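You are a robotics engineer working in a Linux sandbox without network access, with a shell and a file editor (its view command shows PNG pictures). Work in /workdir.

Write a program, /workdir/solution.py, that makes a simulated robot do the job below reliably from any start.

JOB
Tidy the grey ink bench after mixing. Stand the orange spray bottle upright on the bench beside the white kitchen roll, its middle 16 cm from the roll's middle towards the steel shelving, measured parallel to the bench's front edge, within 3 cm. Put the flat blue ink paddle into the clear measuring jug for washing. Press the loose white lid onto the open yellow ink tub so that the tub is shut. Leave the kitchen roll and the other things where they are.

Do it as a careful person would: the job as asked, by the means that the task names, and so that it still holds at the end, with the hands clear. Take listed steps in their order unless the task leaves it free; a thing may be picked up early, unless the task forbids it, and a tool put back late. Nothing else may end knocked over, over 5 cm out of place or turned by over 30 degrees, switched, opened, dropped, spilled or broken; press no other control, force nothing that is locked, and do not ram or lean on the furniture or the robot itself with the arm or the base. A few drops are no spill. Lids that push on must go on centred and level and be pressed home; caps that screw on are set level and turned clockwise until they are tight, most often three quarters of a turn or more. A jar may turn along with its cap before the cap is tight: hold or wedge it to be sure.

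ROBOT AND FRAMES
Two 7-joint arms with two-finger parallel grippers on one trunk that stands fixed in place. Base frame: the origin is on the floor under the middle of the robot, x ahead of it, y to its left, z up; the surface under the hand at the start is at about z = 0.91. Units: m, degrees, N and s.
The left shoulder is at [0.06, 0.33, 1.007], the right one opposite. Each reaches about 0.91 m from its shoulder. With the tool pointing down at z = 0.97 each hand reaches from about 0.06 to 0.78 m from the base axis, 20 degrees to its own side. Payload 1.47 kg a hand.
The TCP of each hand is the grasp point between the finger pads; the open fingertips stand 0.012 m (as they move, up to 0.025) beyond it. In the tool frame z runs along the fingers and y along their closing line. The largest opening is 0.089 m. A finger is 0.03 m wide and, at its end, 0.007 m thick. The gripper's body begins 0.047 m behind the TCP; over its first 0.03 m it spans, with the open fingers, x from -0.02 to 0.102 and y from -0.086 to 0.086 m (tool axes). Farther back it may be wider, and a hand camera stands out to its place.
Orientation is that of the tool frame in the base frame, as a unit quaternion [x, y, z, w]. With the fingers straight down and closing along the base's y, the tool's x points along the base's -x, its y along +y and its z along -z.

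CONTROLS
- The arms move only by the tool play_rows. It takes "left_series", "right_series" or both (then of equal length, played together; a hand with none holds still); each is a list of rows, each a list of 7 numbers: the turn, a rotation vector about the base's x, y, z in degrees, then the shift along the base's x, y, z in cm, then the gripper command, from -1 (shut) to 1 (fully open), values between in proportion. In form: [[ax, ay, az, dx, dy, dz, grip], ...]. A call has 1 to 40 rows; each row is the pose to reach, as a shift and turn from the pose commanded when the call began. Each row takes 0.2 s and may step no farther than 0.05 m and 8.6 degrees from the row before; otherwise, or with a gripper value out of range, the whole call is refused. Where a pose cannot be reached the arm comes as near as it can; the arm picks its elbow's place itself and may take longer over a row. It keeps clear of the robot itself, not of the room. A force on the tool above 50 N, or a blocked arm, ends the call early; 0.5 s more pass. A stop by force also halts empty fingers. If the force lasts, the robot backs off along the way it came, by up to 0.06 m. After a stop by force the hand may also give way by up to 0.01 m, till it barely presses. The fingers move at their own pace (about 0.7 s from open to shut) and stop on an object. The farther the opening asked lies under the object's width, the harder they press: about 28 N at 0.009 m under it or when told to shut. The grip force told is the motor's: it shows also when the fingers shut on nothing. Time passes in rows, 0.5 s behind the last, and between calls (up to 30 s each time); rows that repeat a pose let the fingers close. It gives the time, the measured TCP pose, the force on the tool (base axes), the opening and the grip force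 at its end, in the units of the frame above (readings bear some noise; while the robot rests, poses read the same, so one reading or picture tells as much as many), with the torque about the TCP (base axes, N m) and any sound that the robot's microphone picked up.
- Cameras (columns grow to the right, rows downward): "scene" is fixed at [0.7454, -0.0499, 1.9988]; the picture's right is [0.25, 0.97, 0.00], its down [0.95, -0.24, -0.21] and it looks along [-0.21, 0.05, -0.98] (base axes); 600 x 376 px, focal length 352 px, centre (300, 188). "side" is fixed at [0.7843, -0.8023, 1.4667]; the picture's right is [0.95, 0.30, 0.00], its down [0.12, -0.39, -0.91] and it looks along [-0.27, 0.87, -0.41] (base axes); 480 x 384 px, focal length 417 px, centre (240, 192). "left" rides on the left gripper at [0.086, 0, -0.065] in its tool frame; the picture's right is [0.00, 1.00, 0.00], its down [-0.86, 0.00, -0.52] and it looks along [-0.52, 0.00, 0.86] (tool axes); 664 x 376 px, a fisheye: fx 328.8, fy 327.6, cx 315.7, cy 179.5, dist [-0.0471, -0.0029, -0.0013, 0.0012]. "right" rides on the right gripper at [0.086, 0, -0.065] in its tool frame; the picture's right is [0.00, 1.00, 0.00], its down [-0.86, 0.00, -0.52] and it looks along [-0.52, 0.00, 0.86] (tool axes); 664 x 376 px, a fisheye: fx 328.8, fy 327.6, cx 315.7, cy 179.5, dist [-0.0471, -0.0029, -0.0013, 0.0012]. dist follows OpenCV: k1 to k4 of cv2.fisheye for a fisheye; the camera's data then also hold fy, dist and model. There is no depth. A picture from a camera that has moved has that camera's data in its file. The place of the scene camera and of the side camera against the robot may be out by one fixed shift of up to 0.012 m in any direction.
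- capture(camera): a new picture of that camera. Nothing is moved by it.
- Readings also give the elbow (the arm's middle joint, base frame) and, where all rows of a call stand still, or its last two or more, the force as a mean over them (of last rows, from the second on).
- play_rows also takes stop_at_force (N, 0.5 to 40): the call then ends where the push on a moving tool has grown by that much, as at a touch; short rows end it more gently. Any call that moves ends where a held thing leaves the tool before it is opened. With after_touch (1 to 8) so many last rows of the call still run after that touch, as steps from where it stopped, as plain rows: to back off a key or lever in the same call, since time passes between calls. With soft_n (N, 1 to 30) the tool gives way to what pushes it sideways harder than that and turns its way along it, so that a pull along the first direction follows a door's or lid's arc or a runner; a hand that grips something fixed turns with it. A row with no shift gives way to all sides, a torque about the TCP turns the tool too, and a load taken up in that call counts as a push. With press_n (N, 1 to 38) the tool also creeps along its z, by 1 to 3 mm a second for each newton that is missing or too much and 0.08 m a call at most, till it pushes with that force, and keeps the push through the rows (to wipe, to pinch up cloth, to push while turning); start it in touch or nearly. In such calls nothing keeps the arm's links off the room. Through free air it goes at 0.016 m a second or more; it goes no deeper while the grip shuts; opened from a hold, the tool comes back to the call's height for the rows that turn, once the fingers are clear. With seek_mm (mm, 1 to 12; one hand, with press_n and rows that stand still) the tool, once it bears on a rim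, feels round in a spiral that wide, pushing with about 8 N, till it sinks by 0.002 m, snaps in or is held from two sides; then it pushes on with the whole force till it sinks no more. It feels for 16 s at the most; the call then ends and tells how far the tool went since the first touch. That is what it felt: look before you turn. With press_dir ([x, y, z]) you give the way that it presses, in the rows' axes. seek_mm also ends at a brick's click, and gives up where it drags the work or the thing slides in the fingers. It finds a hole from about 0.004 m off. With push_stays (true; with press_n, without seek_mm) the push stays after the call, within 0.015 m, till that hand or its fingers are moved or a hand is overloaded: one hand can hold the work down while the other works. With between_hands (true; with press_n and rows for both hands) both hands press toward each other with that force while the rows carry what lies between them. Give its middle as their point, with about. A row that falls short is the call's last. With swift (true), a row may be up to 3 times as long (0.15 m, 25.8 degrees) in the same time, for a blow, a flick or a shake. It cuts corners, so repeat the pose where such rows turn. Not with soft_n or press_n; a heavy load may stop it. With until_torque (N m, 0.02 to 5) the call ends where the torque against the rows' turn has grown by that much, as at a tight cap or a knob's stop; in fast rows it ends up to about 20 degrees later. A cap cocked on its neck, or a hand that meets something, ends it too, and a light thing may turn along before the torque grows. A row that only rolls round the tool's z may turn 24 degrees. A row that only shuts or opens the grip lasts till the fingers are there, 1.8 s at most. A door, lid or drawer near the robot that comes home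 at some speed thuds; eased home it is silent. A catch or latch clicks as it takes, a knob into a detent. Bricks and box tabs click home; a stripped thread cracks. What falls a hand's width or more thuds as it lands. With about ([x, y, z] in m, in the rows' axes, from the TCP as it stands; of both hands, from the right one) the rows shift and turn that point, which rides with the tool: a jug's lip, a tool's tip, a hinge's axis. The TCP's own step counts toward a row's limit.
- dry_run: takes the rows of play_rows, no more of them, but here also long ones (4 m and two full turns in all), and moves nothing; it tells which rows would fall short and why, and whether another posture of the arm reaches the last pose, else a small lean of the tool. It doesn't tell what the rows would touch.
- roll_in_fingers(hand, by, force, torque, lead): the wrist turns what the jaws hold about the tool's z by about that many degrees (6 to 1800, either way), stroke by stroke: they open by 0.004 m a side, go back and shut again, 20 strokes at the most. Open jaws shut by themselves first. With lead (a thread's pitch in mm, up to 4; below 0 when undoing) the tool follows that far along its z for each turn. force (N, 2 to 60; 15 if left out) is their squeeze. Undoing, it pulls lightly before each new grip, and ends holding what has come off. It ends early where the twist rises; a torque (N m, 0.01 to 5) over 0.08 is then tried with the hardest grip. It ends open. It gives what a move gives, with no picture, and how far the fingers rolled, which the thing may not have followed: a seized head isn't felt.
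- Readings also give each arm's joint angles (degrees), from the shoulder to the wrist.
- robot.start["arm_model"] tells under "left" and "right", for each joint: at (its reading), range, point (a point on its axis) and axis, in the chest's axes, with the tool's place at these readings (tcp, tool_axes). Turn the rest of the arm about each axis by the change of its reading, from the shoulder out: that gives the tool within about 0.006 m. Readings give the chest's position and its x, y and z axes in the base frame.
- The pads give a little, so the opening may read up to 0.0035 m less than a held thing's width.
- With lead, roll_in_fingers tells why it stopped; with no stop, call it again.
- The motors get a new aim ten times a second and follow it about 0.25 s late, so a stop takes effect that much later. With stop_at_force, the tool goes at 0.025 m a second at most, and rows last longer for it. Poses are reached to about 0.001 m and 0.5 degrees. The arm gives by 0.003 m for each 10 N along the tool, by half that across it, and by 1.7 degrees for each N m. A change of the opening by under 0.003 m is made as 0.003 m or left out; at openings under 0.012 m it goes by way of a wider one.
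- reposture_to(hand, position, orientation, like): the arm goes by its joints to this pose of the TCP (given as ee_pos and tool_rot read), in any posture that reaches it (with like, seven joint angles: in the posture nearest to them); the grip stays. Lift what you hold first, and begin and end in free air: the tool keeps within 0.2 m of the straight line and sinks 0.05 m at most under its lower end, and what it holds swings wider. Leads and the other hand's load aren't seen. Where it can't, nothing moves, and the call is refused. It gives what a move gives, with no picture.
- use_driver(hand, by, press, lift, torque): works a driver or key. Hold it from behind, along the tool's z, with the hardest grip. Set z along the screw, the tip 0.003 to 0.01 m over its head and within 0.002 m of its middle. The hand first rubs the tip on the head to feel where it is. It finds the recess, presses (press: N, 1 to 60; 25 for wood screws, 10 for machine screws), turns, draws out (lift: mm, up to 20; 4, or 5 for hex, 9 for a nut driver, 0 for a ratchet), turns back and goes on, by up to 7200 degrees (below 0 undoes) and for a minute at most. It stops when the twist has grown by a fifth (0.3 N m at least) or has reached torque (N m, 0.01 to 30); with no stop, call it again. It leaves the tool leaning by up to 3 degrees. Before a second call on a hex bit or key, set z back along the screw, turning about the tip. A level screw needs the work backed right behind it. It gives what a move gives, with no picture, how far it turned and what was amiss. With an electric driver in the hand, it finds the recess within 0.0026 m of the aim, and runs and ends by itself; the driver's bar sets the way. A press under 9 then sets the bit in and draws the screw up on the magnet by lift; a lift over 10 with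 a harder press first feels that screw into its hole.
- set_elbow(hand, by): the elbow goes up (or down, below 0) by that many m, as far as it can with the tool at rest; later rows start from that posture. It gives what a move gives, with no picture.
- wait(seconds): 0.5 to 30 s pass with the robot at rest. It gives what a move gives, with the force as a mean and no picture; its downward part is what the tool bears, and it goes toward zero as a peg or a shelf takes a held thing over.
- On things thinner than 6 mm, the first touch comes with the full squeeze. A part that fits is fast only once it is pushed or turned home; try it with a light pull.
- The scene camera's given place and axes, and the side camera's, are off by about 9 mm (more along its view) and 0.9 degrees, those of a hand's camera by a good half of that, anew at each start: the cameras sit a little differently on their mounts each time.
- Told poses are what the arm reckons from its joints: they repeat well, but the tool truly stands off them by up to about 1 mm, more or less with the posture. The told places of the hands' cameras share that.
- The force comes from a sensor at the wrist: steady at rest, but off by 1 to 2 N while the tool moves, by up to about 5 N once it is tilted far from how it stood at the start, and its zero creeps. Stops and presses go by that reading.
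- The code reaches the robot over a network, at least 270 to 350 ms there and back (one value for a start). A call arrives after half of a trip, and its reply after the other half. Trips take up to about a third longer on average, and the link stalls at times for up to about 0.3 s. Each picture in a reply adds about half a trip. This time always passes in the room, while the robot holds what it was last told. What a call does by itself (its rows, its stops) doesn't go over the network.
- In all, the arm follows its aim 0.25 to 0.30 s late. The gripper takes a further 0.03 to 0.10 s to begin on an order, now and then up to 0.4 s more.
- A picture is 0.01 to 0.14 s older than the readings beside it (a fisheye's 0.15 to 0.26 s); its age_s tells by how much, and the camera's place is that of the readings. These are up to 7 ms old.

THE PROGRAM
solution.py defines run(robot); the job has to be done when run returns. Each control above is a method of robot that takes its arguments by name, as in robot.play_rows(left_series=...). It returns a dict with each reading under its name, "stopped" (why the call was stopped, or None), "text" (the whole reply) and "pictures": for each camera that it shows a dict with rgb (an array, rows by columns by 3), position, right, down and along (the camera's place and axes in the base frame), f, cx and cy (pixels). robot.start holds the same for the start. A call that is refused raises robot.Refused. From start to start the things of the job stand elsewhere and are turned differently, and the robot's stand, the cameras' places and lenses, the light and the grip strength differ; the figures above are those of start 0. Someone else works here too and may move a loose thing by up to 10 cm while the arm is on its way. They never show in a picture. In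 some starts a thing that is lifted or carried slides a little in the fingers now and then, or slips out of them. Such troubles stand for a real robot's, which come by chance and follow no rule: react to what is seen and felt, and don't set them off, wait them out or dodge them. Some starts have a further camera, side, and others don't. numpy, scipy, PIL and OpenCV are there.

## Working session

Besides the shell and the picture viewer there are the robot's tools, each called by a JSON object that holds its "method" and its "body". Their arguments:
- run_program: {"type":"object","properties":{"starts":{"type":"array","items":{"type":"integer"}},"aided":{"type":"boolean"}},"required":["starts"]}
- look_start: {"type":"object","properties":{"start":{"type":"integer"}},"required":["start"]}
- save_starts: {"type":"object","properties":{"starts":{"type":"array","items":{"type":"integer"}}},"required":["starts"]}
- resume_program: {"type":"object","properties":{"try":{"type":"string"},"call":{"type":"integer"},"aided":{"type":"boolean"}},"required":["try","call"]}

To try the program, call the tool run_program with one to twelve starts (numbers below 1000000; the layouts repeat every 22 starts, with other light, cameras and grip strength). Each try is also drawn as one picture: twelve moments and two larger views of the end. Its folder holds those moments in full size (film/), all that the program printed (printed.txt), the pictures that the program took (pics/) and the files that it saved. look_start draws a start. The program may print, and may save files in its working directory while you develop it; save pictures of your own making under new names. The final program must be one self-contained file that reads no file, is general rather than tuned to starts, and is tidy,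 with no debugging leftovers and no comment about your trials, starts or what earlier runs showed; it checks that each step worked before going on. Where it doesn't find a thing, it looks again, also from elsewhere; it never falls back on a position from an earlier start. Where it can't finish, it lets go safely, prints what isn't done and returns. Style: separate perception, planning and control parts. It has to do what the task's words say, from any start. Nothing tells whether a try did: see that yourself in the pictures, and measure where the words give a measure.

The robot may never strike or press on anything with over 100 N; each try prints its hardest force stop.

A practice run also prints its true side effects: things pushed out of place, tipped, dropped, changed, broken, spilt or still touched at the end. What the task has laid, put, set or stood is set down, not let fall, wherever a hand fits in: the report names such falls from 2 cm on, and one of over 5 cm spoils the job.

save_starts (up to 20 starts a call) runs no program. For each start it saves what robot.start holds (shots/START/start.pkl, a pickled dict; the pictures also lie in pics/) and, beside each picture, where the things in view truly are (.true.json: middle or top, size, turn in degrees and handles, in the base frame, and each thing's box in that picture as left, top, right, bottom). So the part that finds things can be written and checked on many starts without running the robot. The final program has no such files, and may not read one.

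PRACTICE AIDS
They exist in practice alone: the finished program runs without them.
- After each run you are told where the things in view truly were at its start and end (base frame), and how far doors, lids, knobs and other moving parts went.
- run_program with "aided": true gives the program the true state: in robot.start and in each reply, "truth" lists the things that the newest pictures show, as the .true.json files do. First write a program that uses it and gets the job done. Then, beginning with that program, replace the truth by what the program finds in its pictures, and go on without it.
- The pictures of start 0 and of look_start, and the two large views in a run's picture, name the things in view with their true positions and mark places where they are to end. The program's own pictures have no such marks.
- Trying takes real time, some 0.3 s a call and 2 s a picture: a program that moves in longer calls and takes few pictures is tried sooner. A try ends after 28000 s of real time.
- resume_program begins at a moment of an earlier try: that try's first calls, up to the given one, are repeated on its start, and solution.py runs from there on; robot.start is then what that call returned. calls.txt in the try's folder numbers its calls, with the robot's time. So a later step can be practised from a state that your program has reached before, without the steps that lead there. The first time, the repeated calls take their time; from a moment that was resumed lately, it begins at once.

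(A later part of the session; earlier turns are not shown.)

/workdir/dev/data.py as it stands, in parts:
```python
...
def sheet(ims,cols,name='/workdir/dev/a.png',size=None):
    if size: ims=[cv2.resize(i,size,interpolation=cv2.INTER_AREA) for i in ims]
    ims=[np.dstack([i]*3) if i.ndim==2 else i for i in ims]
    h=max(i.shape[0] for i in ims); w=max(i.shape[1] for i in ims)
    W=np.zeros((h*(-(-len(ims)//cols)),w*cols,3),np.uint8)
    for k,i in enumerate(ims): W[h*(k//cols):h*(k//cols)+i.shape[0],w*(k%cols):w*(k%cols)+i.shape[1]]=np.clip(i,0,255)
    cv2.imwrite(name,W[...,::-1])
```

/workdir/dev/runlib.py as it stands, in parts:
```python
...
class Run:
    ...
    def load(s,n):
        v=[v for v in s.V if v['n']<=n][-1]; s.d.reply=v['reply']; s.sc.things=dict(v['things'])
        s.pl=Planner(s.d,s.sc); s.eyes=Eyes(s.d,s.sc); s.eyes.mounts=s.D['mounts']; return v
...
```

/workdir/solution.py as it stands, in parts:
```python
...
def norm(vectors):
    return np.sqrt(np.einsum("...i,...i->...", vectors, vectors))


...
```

View /workdir/dev/a.png

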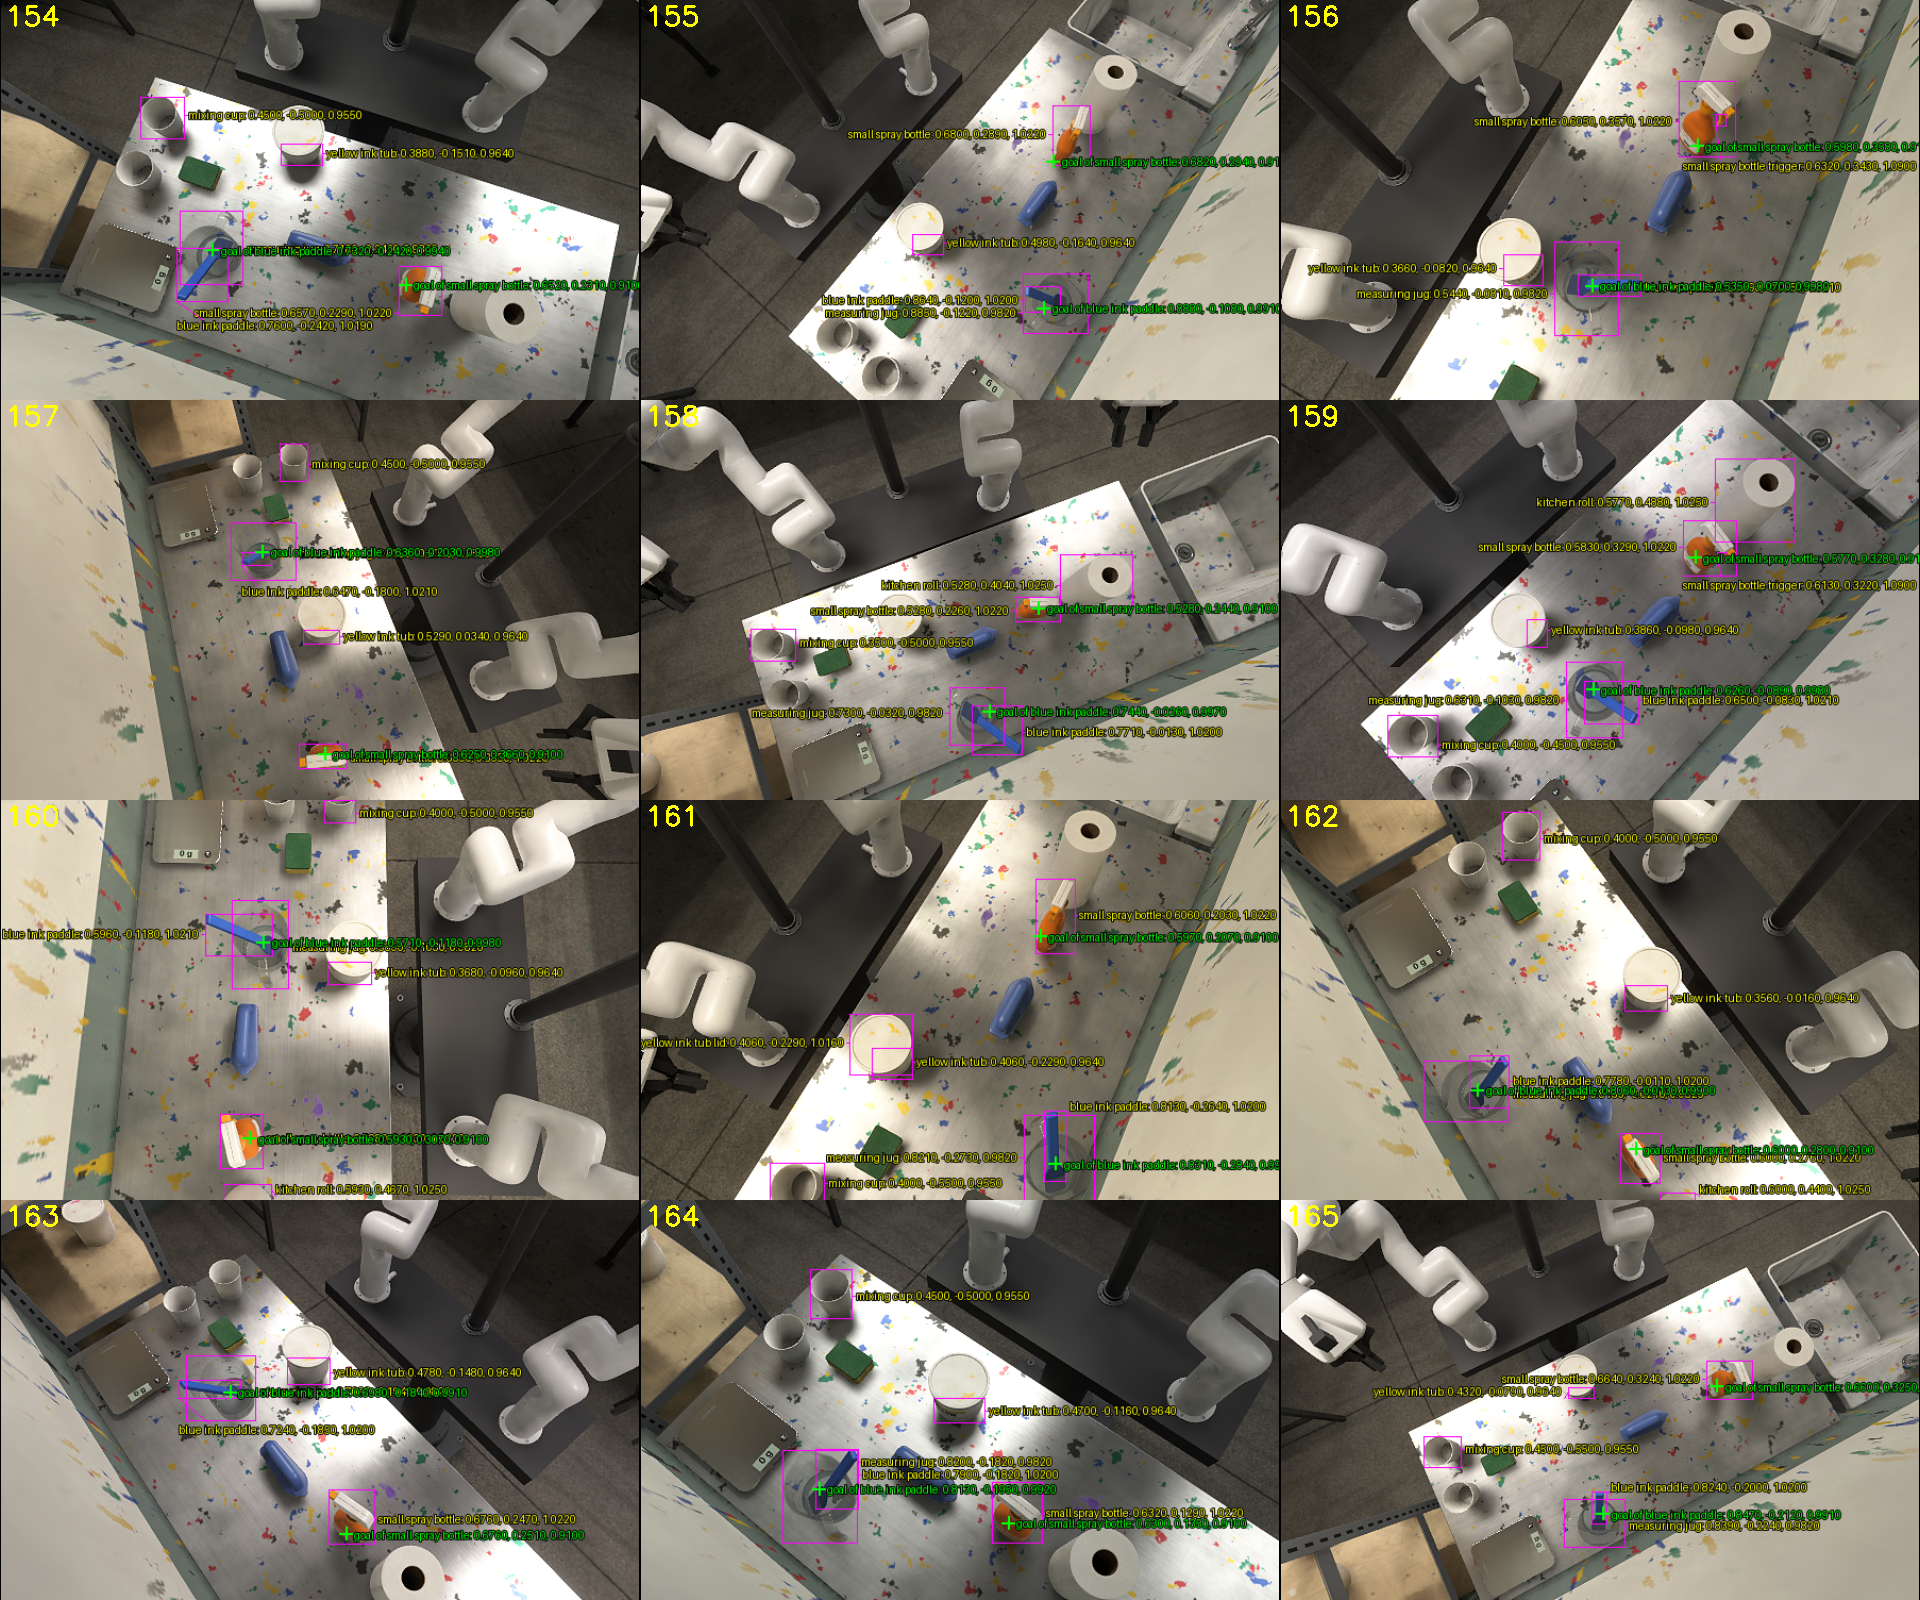

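{"method": "run_program", "body": {"starts": [166,167,168,169,170,171,172,173,174,175,176,177]}}

```text
start 166: the program ran to its end; ended at 632 s after 271 calls; force stops 0; side effects: none; picture: runs/053_start166/film.png
truly, at the start (base frame, m): small spray bottle middle [0.817, 0.143, 0.932], turned 91.0 degrees; ink bench worktop top [0.638, 0.1, 0.91], turned -90.0 degrees; blue ink paddle middle [0.385, 0.213, 0.916], turned 90.0 degrees; measuring jug middle [0.57, -0.122, 0.982], turned -3.0 degrees; yellow ink tub middle [0.375, -0.038, 0.964], turned 175.0 degrees; yellow ink tub lid middle [0.5, 0.203, 0.915], turned 90.0 degrees
truly, at the end (base frame, m): small spray bottle middle [0.621, 0.331, 1.022], turned 105.0 degrees; ink bench worktop top [0.638, 0.1, 0.91], turned -90.0 degrees; blue ink paddle middle [0.579, -0.127, 1.021], turned 165.0 degrees; measuring jug middle [0.57, -0.122, 0.982], turned -3.0 degrees; yellow ink tub middle [0.375, -0.043, 0.964], turned 177.0 degrees; mixing cup middle [0.45, -0.45, 0.955], turned 90.0 degrees
truly, parts that move: kitchen scale tare button slides from 0 (shut) to 2 (open) mm: -0 at the start, -0 to -0 on the way, -0 at the end; small spray bottle trigger turns from 0 (shut) to 20 (open) degrees: -0 at the start, -0 to -0 on the way, -0 at the end; top ink bench drawer slides from 0 (shut) to 475 (open) mm: 0 at the start, 0 to 0 on the way, 0 at the end; second ink bench drawer slides from 0 (shut) to 475 (open) mm: 0 at the start, 0 to 0 on the way, 0 at the end; left ink bench cupboard door turns from 0 (shut) to 94 (open) degrees: 0 at the start, 0 to 0 on the way, 0 at the end
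Setback: the paddle is no longer before the fingers.
The bench is tidy.

start 167: the program ran to its end; ended at 687 s after 314 calls; force stops 0; side effects: none; picture: runs/053_start167/film.png
truly, at the start (base frame, m): small spray bottle middle [0.817, 0.093, 0.932], turned 91.0 degrees; ink bench worktop top [0.638, 0.05, 0.91], turned -90.0 degrees; blue ink paddle middle [0.477, 0.346, 0.916], turned -179.0 degrees; measuring jug middle [0.762, -0.132, 0.982], turned 88.0 degrees; yellow ink tub middle [0.514, -0.105, 0.964], turned -113.0 degrees; yellow ink tub lid middle [0.5, 0.153, 0.915], turned 90.0 degrees; sponge middle [0.55, -0.37, 0.926]; scrubbing brush middle [0.659, 0.069, 0.952], turned 89.0 degrees
truly, at the end (base frame, m): small spray bottle middle [0.659, 0.378, 1.022], turned 166.0 degrees; ink bench worktop top [0.638, 0.05, 0.91], turned -90.0 degrees; blue ink paddle middle [0.755, -0.121, 1.02], turned -77.0 degrees; measuring jug middle [0.762, -0.132, 0.982], turned 88.0 degrees; yellow ink tub middle [0.512, -0.111, 0.964], turned -114.0 degrees; mixing cup middle [0.45, -0.5, 0.955], turned 90.0 degrees
truly, parts that move: kitchen scale tare button slides from 0 (shut) to 2 (open) mm: -0 at the start, -0 to -0 on the way, -0 at the end; small spray bottle trigger turns from 0 (shut) to 20 (open) degrees: -0 at the start, -0 to -0 on the way, -0 at the end; top ink bench drawer slides from 0 (shut) to 475 (open) mm: 0 at the start, 0 to 0 on the way, 0 at the end; second ink bench drawer slides from 0 (shut) to 475 (open) mm: 0 at the start, 0 to 0 on the way, 0 at the end; left ink bench cupboard door turns from 0 (shut) to 94 (open) degrees: 0 at the start, 0 to 0 on the way, 0 at the end
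Setback: the paddle is no longer before the fingers.
The bench is tidy.

start 168: the program ran to its end; ended at 630 s after 285 calls; force stops 0; side effects: none; picture: runs/053_start168/film.png
truly, at the start (base frame, m): small spray bottle middle [0.79, 0.165, 0.932], turned 159.0 degrees; ink bench worktop top [0.588, 0.05, 0.91], turned -90.0 degrees; blue ink paddle middle [0.386, 0.438, 0.916], turned 96.0 degrees; measuring jug middle [0.837, 0.051, 0.982], turned 105.0 degrees; yellow ink tub middle [0.336, -0.056, 0.964], turned -107.0 degrees; kitchen roll middle [0.574, 0.436, 1.025], turned 90.0 degrees; scrubbing brush middle [0.609, 0.111, 0.952], turned 89.0 degrees; yellow ink tub lid middle [0.45, 0.194, 0.915], turned 90.0 degrees; sponge middle [0.5, -0.37, 0.926]
truly, at the end (base frame, m): small spray bottle middle [0.574, 0.272, 1.022], turned 91.0 degrees; ink bench worktop top [0.588, 0.05, 0.91], turned -90.0 degrees; blue ink paddle middle [0.815, 0.031, 1.02], turned 14.0 degrees; measuring jug middle [0.837, 0.051, 0.982], turned 105.0 degrees; yellow ink tub middle [0.337, -0.063, 0.964], turned -108.0 degrees; mixing cup middle [0.4, -0.5, 0.955], turned 90.0 degrees; kitchen roll middle [0.574, 0.436, 1.025], turned 90.0 degrees; small spray bottle trigger middle [0.574, 0.241, 1.09], turned to -0.0 degrees (shut 0.0, open 20.0)
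truly, parts that move: kitchen scale tare button slides from 0 (shut) to 2 (open) mm: -0 at the start, -0 to -0 on the way, -0 at the end; small spray bottle trigger turns from 0 (shut) to 20 (open) degrees: -0 at the start, -0 to -0 on the way, -0 at the end
Setback: the bottle has shifted in the fingers.
The bench is tidy.

start 169: the program ran to its end; ended at 723 s after 334 calls; force stops 0; side effects: none; picture: runs/053_start169/film.png
truly, at the start (base frame, m): small spray bottle middle [0.817, 0.171, 0.932], turned 91.0 degrees; ink bench worktop top [0.638, 0.1, 0.91], turned -90.0 degrees; blue ink paddle middle [0.385, 0.241, 0.916], turned 90.0 degrees; measuring jug middle [0.478, -0.157, 0.982], turned 105.0 degrees; yellow ink tub middle [0.506, 0.08, 0.964], turned 170.0 degrees; yellow ink tub lid middle [0.5, 0.231, 0.915], turned 90.0 degrees
truly, at the end (base frame, m): small spray bottle middle [0.642, 0.376, 1.022], turned 91.0 degrees; ink bench worktop top [0.638, 0.1, 0.91], turned -90.0 degrees; blue ink paddle middle [0.49, -0.2, 1.02], turned 92.0 degrees; measuring jug middle [0.478, -0.157, 0.982], turned 105.0 degrees; yellow ink tub middle [0.504, 0.071, 0.964], turned 170.0 degrees; mixing cup middle [0.45, -0.45, 0.955], turned 90.0 degrees; small spray bottle trigger middle [0.642, 0.345, 1.09], turned to -0.0 degrees (shut 0.0, open 20.0)
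truly, parts that move: kitchen scale tare button slides from 0 (shut) to 2 (open) mm: -0 at the start, -0 to -0 on the way, -0 at the end; small spray bottle trigger turns from 0 (shut) to 20 (open) degrees: -0 at the start, -0 to -0 on the way, -0 at the end; top ink bench drawer slides from 0 (shut) to 475 (open) mm: 0 at the start, 0 to 0 on the way, 0 at the end; second ink bench drawer slides from 0 (shut) to 475 (open) mm: 0 at the start, 0 to 0 on the way, 0 at the end; third ink bench drawer slides from 0 (shut) to 475 (open) mm: 0 at the start, 0 to 0 on the way, 0 at the end; left ink bench cupboard door turns from 0 (shut) to 94 (open) degrees: 0 at the start, 0 to 0 on the way, 0 at the end
Setback: the paddle is no longer before the fingers.
The bench is tidy.

start 170: the program ran to its end; ended at 611 s after 269 calls; force stops 0; side effects: none; picture: runs/053_start170/film.png
truly, at the start (base frame, m): small spray bottle middle [0.867, 0.11, 0.932], turned 91.0 degrees; ink bench worktop top [0.688, 0.1, 0.91], turned -90.0 degrees; blue ink paddle middle [0.514, 0.382, 0.916], turned 63.0 degrees; measuring jug middle [0.849, -0.153, 0.982], turned 70.0 degrees; yellow ink tub middle [0.525, -0.152, 0.964], turned 33.0 degrees
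truly, at the end (base frame, m): small spray bottle middle [0.698, 0.37, 1.022], turned 165.0 degrees; ink bench worktop top [0.688, 0.1, 0.91], turned -90.0 degrees; blue ink paddle middle [0.821, -0.153, 1.02], turned -30.0 degrees; measuring jug middle [0.849, -0.153, 0.982], turned 70.0 degrees; yellow ink tub middle [0.527, -0.157, 0.964], turned 35.0 degrees
truly, parts that move: small spray bottle trigger turns from 0 (shut) to 20 (open) degrees: -0 at the start, -0 to -0 on the way, -0 at the end; kitchen scale tare button slides from 0 (shut) to 2 (open) mm: -0 at the start, -0 to -0 on the way, -0 at the end; top ink bench drawer slides from 0 (shut) to 475 (open) mm: 0 at the start, 0 to 0 on the way, 0 at the end; second ink bench drawer slides from 0 (shut) to 475 (open) mm: 0 at the start, 0 to 0 on the way, 0 at the end
Setback: the paddle is no longer before the fingers.
The bench is tidy.

start 171: the program ran to its end; ended at 666 s after 302 calls; force stops 0; side effects: none; picture: runs/053_start171/film.png
truly, at the start (base frame, m): small spray bottle middle [0.767, 0.132, 0.932], turned 91.0 degrees; ink bench worktop top [0.588, 0.05, 0.91], turned -90.0 degrees; blue ink paddle middle [0.335, 0.202, 0.916], turned 90.0 degrees; measuring jug middle [0.767, -0.203, 0.982], turned -81.0 degrees; yellow ink tub middle [0.327, -0.138, 0.964], turned 94.0 degrees; yellow ink tub lid middle [0.45, 0.192, 0.915], turned 90.0 degrees; scrubbing brush middle [0.609, 0.109, 0.952], turned 89.0 degrees
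truly, at the end (base frame, m): small spray bottle middle [0.606, 0.384, 1.022], turned -165.0 degrees; ink bench worktop top [0.588, 0.05, 0.91], turned -90.0 degrees; blue ink paddle middle [0.783, -0.171, 1.021], turned -136.0 degrees; measuring jug middle [0.767, -0.203, 0.982], turned -81.0 degrees; yellow ink tub middle [0.326, -0.144, 0.964], turned 92.0 degrees; mixing cup middle [0.4, -0.5, 0.955], turned 90.0 degrees; small spray bottle trigger middle [0.636, 0.392, 1.09], turned to -0.0 degrees (shut 0.0, open 20.0)
truly, parts that move: kitchen scale tare button slides from 0 (shut) to 2 (open) mm: -0 at the start, -0 to -0 on the way, -0 at the end; small spray bottle trigger turns from 0 (shut) to 20 (open) degrees: -0 at the start, -0 to -0 on the way, -0 at the end; top ink bench drawer slides from 0 (shut) to 475 (open) mm: 0 at the start, 0 to 0 on the way, 0 at the end; second ink bench drawer slides from 0 (shut) to 475 (open) mm: 0 at the start, 0 to 0 on the way, 0 at the end; left ink bench cupboard door turns from 0 (shut) to 94 (open) degrees: 0 at the start, 0 to 0 on the way, 0 at the end
Setback: a move was cut short: out of reach.
Setback: the paddle has slipped out of the fingers.
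The bench is tidy.

start 172: the program ran to its end; ended at 720 s after 326 calls; force stops 0; side effects: none; picture: runs/053_start172/film.png
truly, at the start (base frame, m): small spray bottle middle [0.867, 0.107, 0.932], turned 91.0 degrees; ink bench worktop top [0.688, 0.05, 0.91], turned -90.0 degrees; blue ink paddle middle [0.409, 0.306, 0.916], turned -81.0 degrees; measuring jug middle [0.827, -0.134, 0.982], turned -82.0 degrees; yellow ink tub middle [0.483, -0.065, 0.964], turned 31.0 degrees; yellow ink tub lid middle [0.55, 0.167, 0.915], turned 90.0 degrees
truly, at the end (base frame, m): small spray bottle middle [0.71, 0.239, 1.022], turned 136.0 degrees; ink bench worktop top [0.688, 0.05, 0.91], turned -90.0 degrees; blue ink paddle middle [0.801, -0.108, 1.02], turned -27.0 degrees; measuring jug middle [0.827, -0.135, 0.982], turned -83.0 degrees; yellow ink tub middle [0.482, -0.071, 0.964], turned 30.0 degrees
truly, parts that move: small spray bottle trigger turns from 0 (shut) to 20 (open) degrees: -0 at the start, -0 to -0 on the way, -0 at the end; top ink bench drawer slides from 0 (shut) to 475 (open) mm: 0 at the start, 0 to 0 on the way, 0 at the end; second ink bench drawer slides from 0 (shut) to 475 (open) mm: 0 at the start, 0 to 0 on the way, 0 at the end; kitchen scale tare button slides from 0 (shut) to 2 (open) mm: -0 at the start, -0 to -0 on the way, -0 at the end; left ink bench cupboard door turns from 0 (shut) to 94 (open) degrees: 0 at the start, 0 to 0 on the way, 0 at the end
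The bench is tidy.

start 173: the program ran to its end; ended at 636 s after 269 calls; force stops 0; side effects: none; picture: runs/053_start173/film.png
truly, at the start (base frame, m): small spray bottle middle [0.823, 0.282, 0.933], turned -70.0 degrees; ink bench worktop top [0.638, 0.0, 0.91], turned -90.0 degrees; blue ink paddle middle [0.472, 0.397, 0.916], turned 58.0 degrees; measuring jug middle [0.81, 0.016, 0.982], turned -96.0 degrees; yellow ink tub middle [0.389, -0.007, 0.964], turned 25.0 degrees; scrubbing brush middle [0.565, 0.093, 0.952], turned 128.0 degrees; yellow ink tub lid middle [0.416, 0.197, 0.915], turned 82.0 degrees; kitchen roll middle [0.646, 0.413, 1.025], turned 90.0 degrees
truly, at the end (base frame, m): small spray bottle middle [0.642, 0.258, 1.022], turned 3.0 degrees; ink bench worktop top [0.638, 0.0, 0.91], turned -90.0 degrees; blue ink paddle middle [0.786, 0.039, 1.02], turned -17.0 degrees; measuring jug middle [0.81, 0.016, 0.982], turned -96.0 degrees; yellow ink tub middle [0.391, -0.01, 0.964], turned 24.0 degrees; mixing cup middle [0.45, -0.55, 0.955], turned 90.0 degrees
truly, parts that move: kitchen scale tare button slides from 0 (shut) to 2 (open) mm: -0 at the start, -0 to -0 on the way, -0 at the end; small spray bottle trigger turns from 0 (shut) to 20 (open) degrees: -0 at the start, -0 to -0 on the way, -0 at the end; top ink bench drawer slides from 0 (shut) to 475 (open) mm: 0 at the start, 0 to 0 on the way, 0 at the end; second ink bench drawer slides from 0 (shut) to 475 (open) mm: 0 at the start, 0 to 0 on the way, 0 at the end; left ink bench cupboard door turns from 0 (shut) to 94 (open) degrees: 0 at the start, 0 to 0 on the way, 0 at the end
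Setback: the paddle is no longer before the fingers.
The bench is tidy.

start 174: the program ran to its end; ended at 838 s after 376 calls; force stops 0; side effects: none; picture: runs/053_start174/film.png
truly, at the start (base frame, m): small spray bottle middle [0.817, 0.106, 0.932], turned 91.0 degrees; ink bench worktop top [0.638, 0.05, 0.91], turned -90.0 degrees; blue ink paddle middle [0.385, 0.176, 0.916], turned 90.0 degrees; measuring jug middle [0.83, -0.087, 0.982], turned -151.0 degrees; yellow ink tub middle [0.499, -0.086, 0.964], turned 0.0 degrees; yellow ink tub lid middle [0.5, 0.166, 0.915], turned 90.0 degrees
truly, at the end (base frame, m): small spray bottle middle [0.663, 0.367, 1.022], turned 166.0 degrees; ink bench worktop top [0.638, 0.05, 0.91], turned -90.0 degrees; blue ink paddle middle [0.829, -0.058, 1.02], turned -58.0 degrees; measuring jug middle [0.83, -0.087, 0.982], turned -151.0 degrees; yellow ink tub middle [0.493, -0.094, 0.964], turned -1.0 degrees; mixing cup middle [0.45, -0.5, 0.955], turned 90.0 degrees
truly, parts that move: kitchen scale tare button slides from 0 (shut) to 2 (open) mm: -0 at the start, -0 to -0 on the way, -0 at the end; small spray bottle trigger turns from 0 (shut) to 20 (open) degrees: -0 at the start, -0 to -0 on the way, -0 at the end; top ink bench drawer slides from 0 (shut) to 475 (open) mm: 0 at the start, 0 to 0 on the way, 0 at the end; second ink bench drawer slides from 0 (shut) to 475 (open) mm: 0 at the start, 0 to 0 on the way, 0 at the end; third ink bench drawer slides from 0 (shut) to 475 (open) mm: 0 at the start, 0 to 0 on the way, 0 at the end; left ink bench cupboard door turns from 0 (shut) to 94 (open) degrees: 0 at the start, 0 to 0 on the way, 0 at the end
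Setback: the paddle is no longer before the fingers.
Setback: the paddle has slipped out of the fingers.
Setback: the paddle has slipped out of the fingers.
The bench is tidy.

start 175: the program ran to its end; ended at 627 s after 276 calls; force stops 0; side effects: none; picture: runs/053_start175/film.png
truly, at the start (base frame, m): small spray bottle middle [0.767, 0.21, 0.932], turned 91.0 degrees; ink bench worktop top [0.588, 0.1, 0.91], turned -90.0 degrees; blue ink paddle middle [0.314, 0.295, 0.916], turned 89.0 degrees; measuring jug middle [0.461, -0.113, 0.982], turned -8.0 degrees; yellow ink tub middle [0.47, 0.115, 0.964], turned 102.0 degrees; yellow ink tub lid middle [0.45, 0.27, 0.915], turned 90.0 degrees
truly, at the end (base frame, m): small spray bottle middle [0.576, 0.391, 1.022], turned 163.0 degrees; ink bench worktop top [0.588, 0.1, 0.91], turned -90.0 degrees; blue ink paddle middle [0.47, -0.118, 1.021], turned 163.0 degrees; measuring jug middle [0.461, -0.113, 0.982], turned -8.0 degrees; yellow ink tub middle [0.47, 0.109, 0.964], turned 102.0 degrees; small spray bottle trigger middle [0.605, 0.383, 1.09], turned to -0.0 degrees (shut 0.0, open 20.0); mixing cup middle [0.4, -0.45, 0.955], turned 90.0 degrees; kitchen roll middle [0.57, 0.553, 1.025], turned 90.0 degrees
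truly, parts that move: kitchen scale tare button slides from 0 (shut) to 2 (open) mm: -0 at the start, -0 to -0 on the way, -0 at the end; small spray bottle trigger turns from 0 (shut) to 20 (open) degrees: -0 at the start, -0 to -0 on the way, -0 at the end
The bench is tidy.

start 176: the program ran to its end; ended at 725 s after 351 calls; force stops 0; side effects: none; picture: runs/053_start176/film.png
truly, at the start (base frame, m): small spray bottle middle [0.826, -0.002, 0.932], turned 105.0 degrees; ink bench worktop top [0.638, 0.05, 0.91], turned -90.0 degrees; blue ink paddle middle [0.363, 0.08, 0.916], turned 90.0 degrees; measuring jug middle [0.717, -0.242, 0.982], turned 179.0 degrees; yellow ink tub middle [0.391, -0.145, 0.964], turned -159.0 degrees; yellow ink tub lid middle [0.478, 0.07, 0.915], turned 90.0 degrees; scrubbing brush middle [0.637, -0.014, 0.952], turned 89.0 degrees; sponge middle [0.55, -0.37, 0.926]; kitchen roll middle [0.652, 0.391, 1.025], turned 90.0 degrees
truly, at the end (base frame, m): small spray bottle middle [0.65, 0.225, 1.022], turned 90.0 degrees; ink bench worktop top [0.638, 0.05, 0.91], turned -90.0 degrees; blue ink paddle middle [0.762, -0.243, 1.02], turned -168.0 degrees; measuring jug middle [0.717, -0.242, 0.982], turned 179.0 degrees; yellow ink tub middle [0.394, -0.149, 0.964], turned -158.0 degrees; mixing cup middle [0.45, -0.5, 0.955], turned 90.0 degrees
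truly, parts that move: kitchen scale tare button slides from 0 (shut) to 2 (open) mm: -0 at the start, -0 to -0 on the way, -0 at the end; small spray bottle trigger turns from 0 (shut) to 20 (open) degrees: -0 at the start, -0 to -0 on the way, -0 at the end; top ink bench drawer slides from 0 (shut) to 475 (open) mm: 0 at the start, 0 to 0 on the way, 0 at the end; second ink bench drawer slides from 0 (shut) to 475 (open) mm: 0 at the start, 0 to 0 on the way, 0 at the end; left ink bench cupboard door turns from 0 (shut) to 94 (open) degrees: 0 at the start, 0 to 0 on the way, 0 at the end
Setback: the paddle has slipped out of the fingers.
Setback: the paddle has shifted in the fingers.
The bench is tidy.

start 177: the program ran to its end; ended at 605 s after 273 calls; force stops 0; side effects: none; picture: runs/053_start177/film.png
truly, at the start (base frame, m): small spray bottle middle [0.867, 0.133, 0.932], turned 91.0 degrees; ink bench worktop top [0.688, 0.05, 0.91], turned -90.0 degrees; blue ink paddle middle [0.435, 0.203, 0.916], turned 90.0 degrees; measuring jug middle [0.885, -0.122, 0.982], turned -101.0 degrees; yellow ink tub middle [0.5, -0.159, 0.964], turned -59.0 degrees
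truly, at the end (base frame, m): small spray bottle middle [0.681, 0.289, 1.022], turned 104.0 degrees; ink bench worktop top [0.688, 0.05, 0.91], turned -90.0 degrees; blue ink paddle middle [0.864, -0.096, 1.02], turned -27.0 degrees; measuring jug middle [0.885, -0.122, 0.982], turned -101.0 degrees; yellow ink tub middle [0.498, -0.165, 0.964], turned -58.0 degrees
truly, parts that move: small spray bottle trigger turns from 0 (shut) to 20 (open) degrees: -0 at the start, -0 to -0 on the way, -0 at the end; top ink bench drawer slides from 0 (shut) to 475 (open) mm: 0 at the start, 0 to 0 on the way, 0 at the end; second ink bench drawer slides from 0 (shut) to 475 (open) mm: 0 at the start, 0 to 0 on the way, 0 at the end; left ink bench cupboard door turns from 0 (shut) to 94 (open) degrees: 0 at the start, 0 to 0 on the way, 0 at the end; kitchen scale tare button slides from 0 (shut) to 2 (open) mm: -0 at the start, -0 to -0 on the way, -0 at the end
Setback: a move was cut short: out of reach.
The bench is tidy.
```

```bash
cd /workdir && cmp solution.py dev/final_v3.py && echo same && wc -l solution.py && cat dev/chk52.py && ls runs | tail -14 && ls runs/053_start166
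```

```text
same
2538 solution.py
from data import *
P=pickle.load(open('rolls.pkl','rb'))
E={154:((.657,.229),(.76,-.242),(.718,-.242,179)),155:((.68,.289),(.864,-.12),(.885,-.122,-101)),156:((.605,.357),(.559,-.065),(.544,-.081,-50)),
157:((.635,.365),(.647,-.18),(.622,-.2,168)),158:((.528,.226),(.771,-.013),(.73,-.032,-155)),159:((.583,.329),(.65,-.083),(.631,-.103,-70)),
160:((.598,.303),(.596,-.118),(.569,-.103,97)),161:((.606,.203),(.813,-.264),(.821,-.273,136)),162:((.6,.276),(.778,-.011),(.818,-.021,-34)),
163:((.676,.247),(.724,-.185),(.709,-.194,-42)),164:((.632,.129),(.79,-.182),(.82,-.182,60)),165:((.664,.324),(.824,-.2),(.839,-.224,-122))}
ims=[]
for s,(b,p,j) in E.items():
    roll=np.array(list(P[s%22])[0]); off=np.array(b)-roll-(0,-.16); a=j[2]*DEG
    print(s,'bottle off mm',(off*1e3).round(),round(norm(off)*1e3),'paddle from jug axis mm',round(norm(np.array(p)-j[:2]+0.015*np.array([np.cos(a),np.sin(a)]))*1e3))
    im=cv2.imread(f'/workdir/runs/052_start{s}/film.png')[600:,:640,::-1].copy(); cv2.putText(im,str(s),(5,25),0,0.9,(255,255,0),2); ims.append(im)
sheet(ims,3)
052_start164
052_start165
053_start166
053_start167
053_start168
053_start169
053_start170
053_start171
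053_start172
053_start173
053_start174
053_start175
053_start176
053_start177
calls.txt
film
film.png
pics
printed.txt
solution.py
```

```bash
cd /workdir/dev && cat > chk53.py <<'EOF'
from data import *
P=pickle.load(open('rolls.pkl','rb'))
E={166:(.621,.331),167:(.659,.378),168:(.574,.272),169:(.642,.376),170:(.698,.370),171:(.606,.384),172:(.710,.239),173:(.642,.258),174:(.663,.367),175:(.576,.391),176:(.650,.225),177:(.681,.289)}
ims=[]
for s,b in E.items():
    roll=np.array(list(P[s%22])[0]); off=np.array(b)-roll-(0,-.16)
    print(s,'bottle off mm',(off*1e3).round(),round(norm(off)*1e3))
    im=cv2.imread(f'/workdir/runs/053_start{s}/film.png')[600:,:640,::-1].copy(); cv2.putText(im,str(s),(5,25),0,0.9,(255,255,0),2); ims.append(im)
sheet(ims,3)
EOF
python3 chk53.py; cd /workdir; for s in $(seq 166 177); do cmp solution.py runs/053_start$s/solution.py; tail -1 runs/053_start$s/printed.txt; done
```

```text
166 bottle off mm [-3. -8.] 9
167 bottle off mm [3. 1.] 3
168 bottle off mm [ 0. -4.] 4
169 bottle off mm [ 2. -5.] 5
170 bottle off mm [ 3. -6.] 7
171 bottle off mm [2. 3.] 4
172 bottle off mm [ 4. -4.] 6
173 bottle off mm [-4.  5.] 6
174 bottle off mm [ 4. -0.] 4
175 bottle off mm [ 6. -2.] 6
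176 bottle off mm [-2. -6.] 6
177 bottle off mm [-1. -5.] 5
The bench is tidy.
The bench is tidy.
The bench is tidy.
The bench is tidy.
The bench is tidy.
The bench is tidy.
The bench is tidy.
The bench is tidy.
The bench is tidy.
The bench is tidy.
The bench is tidy.
The bench is tidy.
```

View /workdir/dev/a.png

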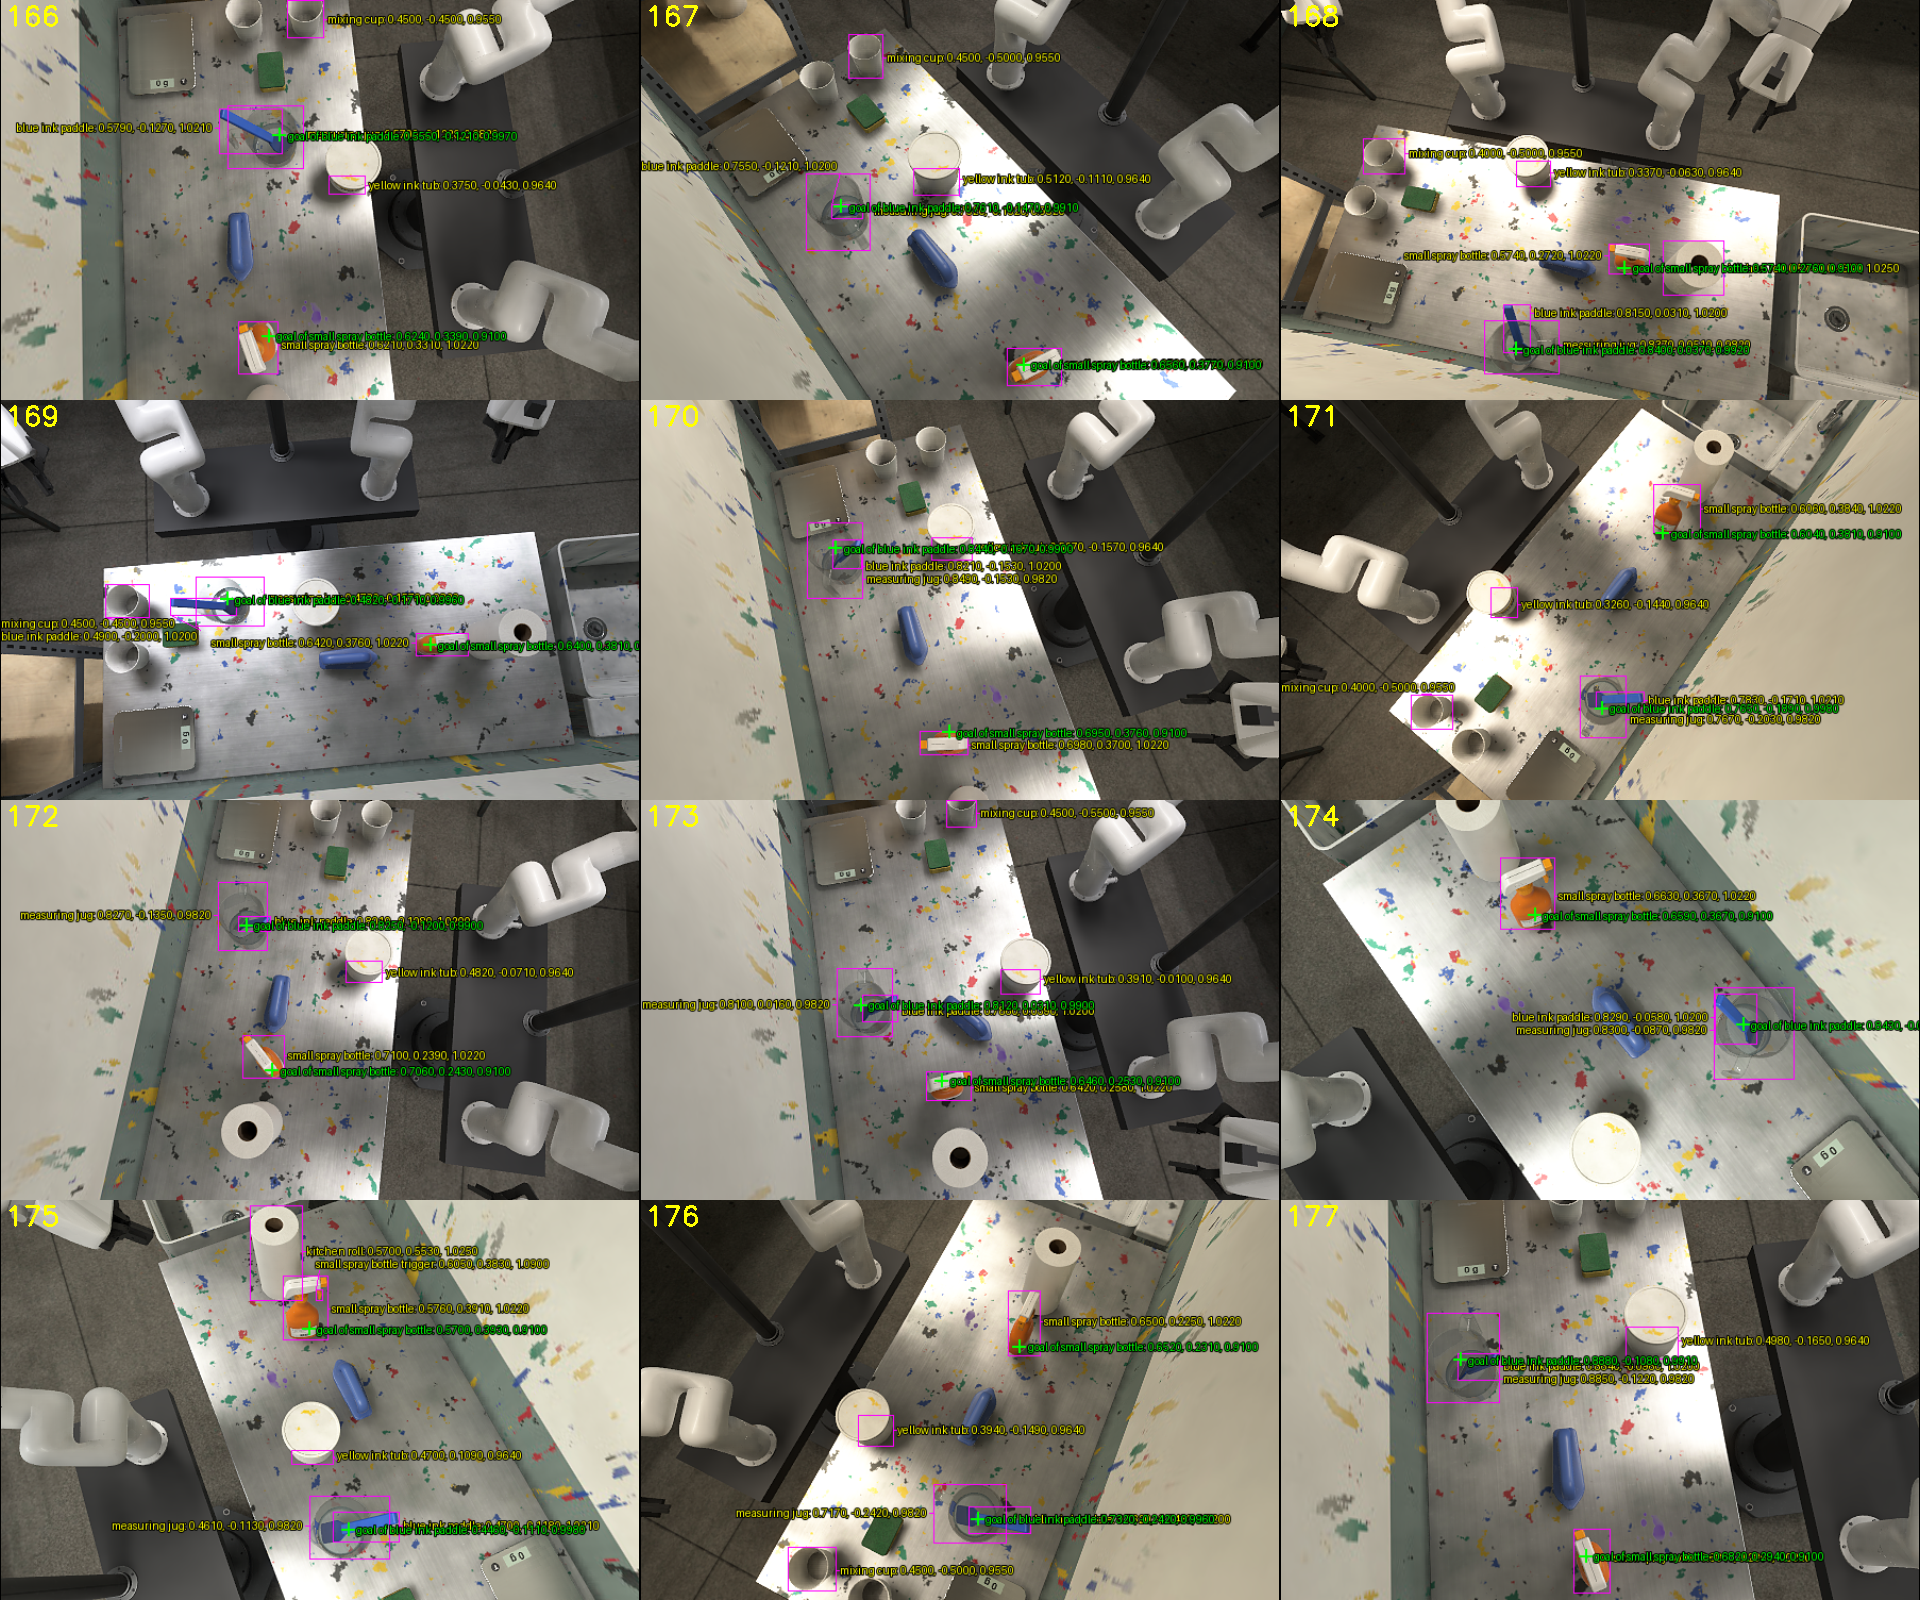

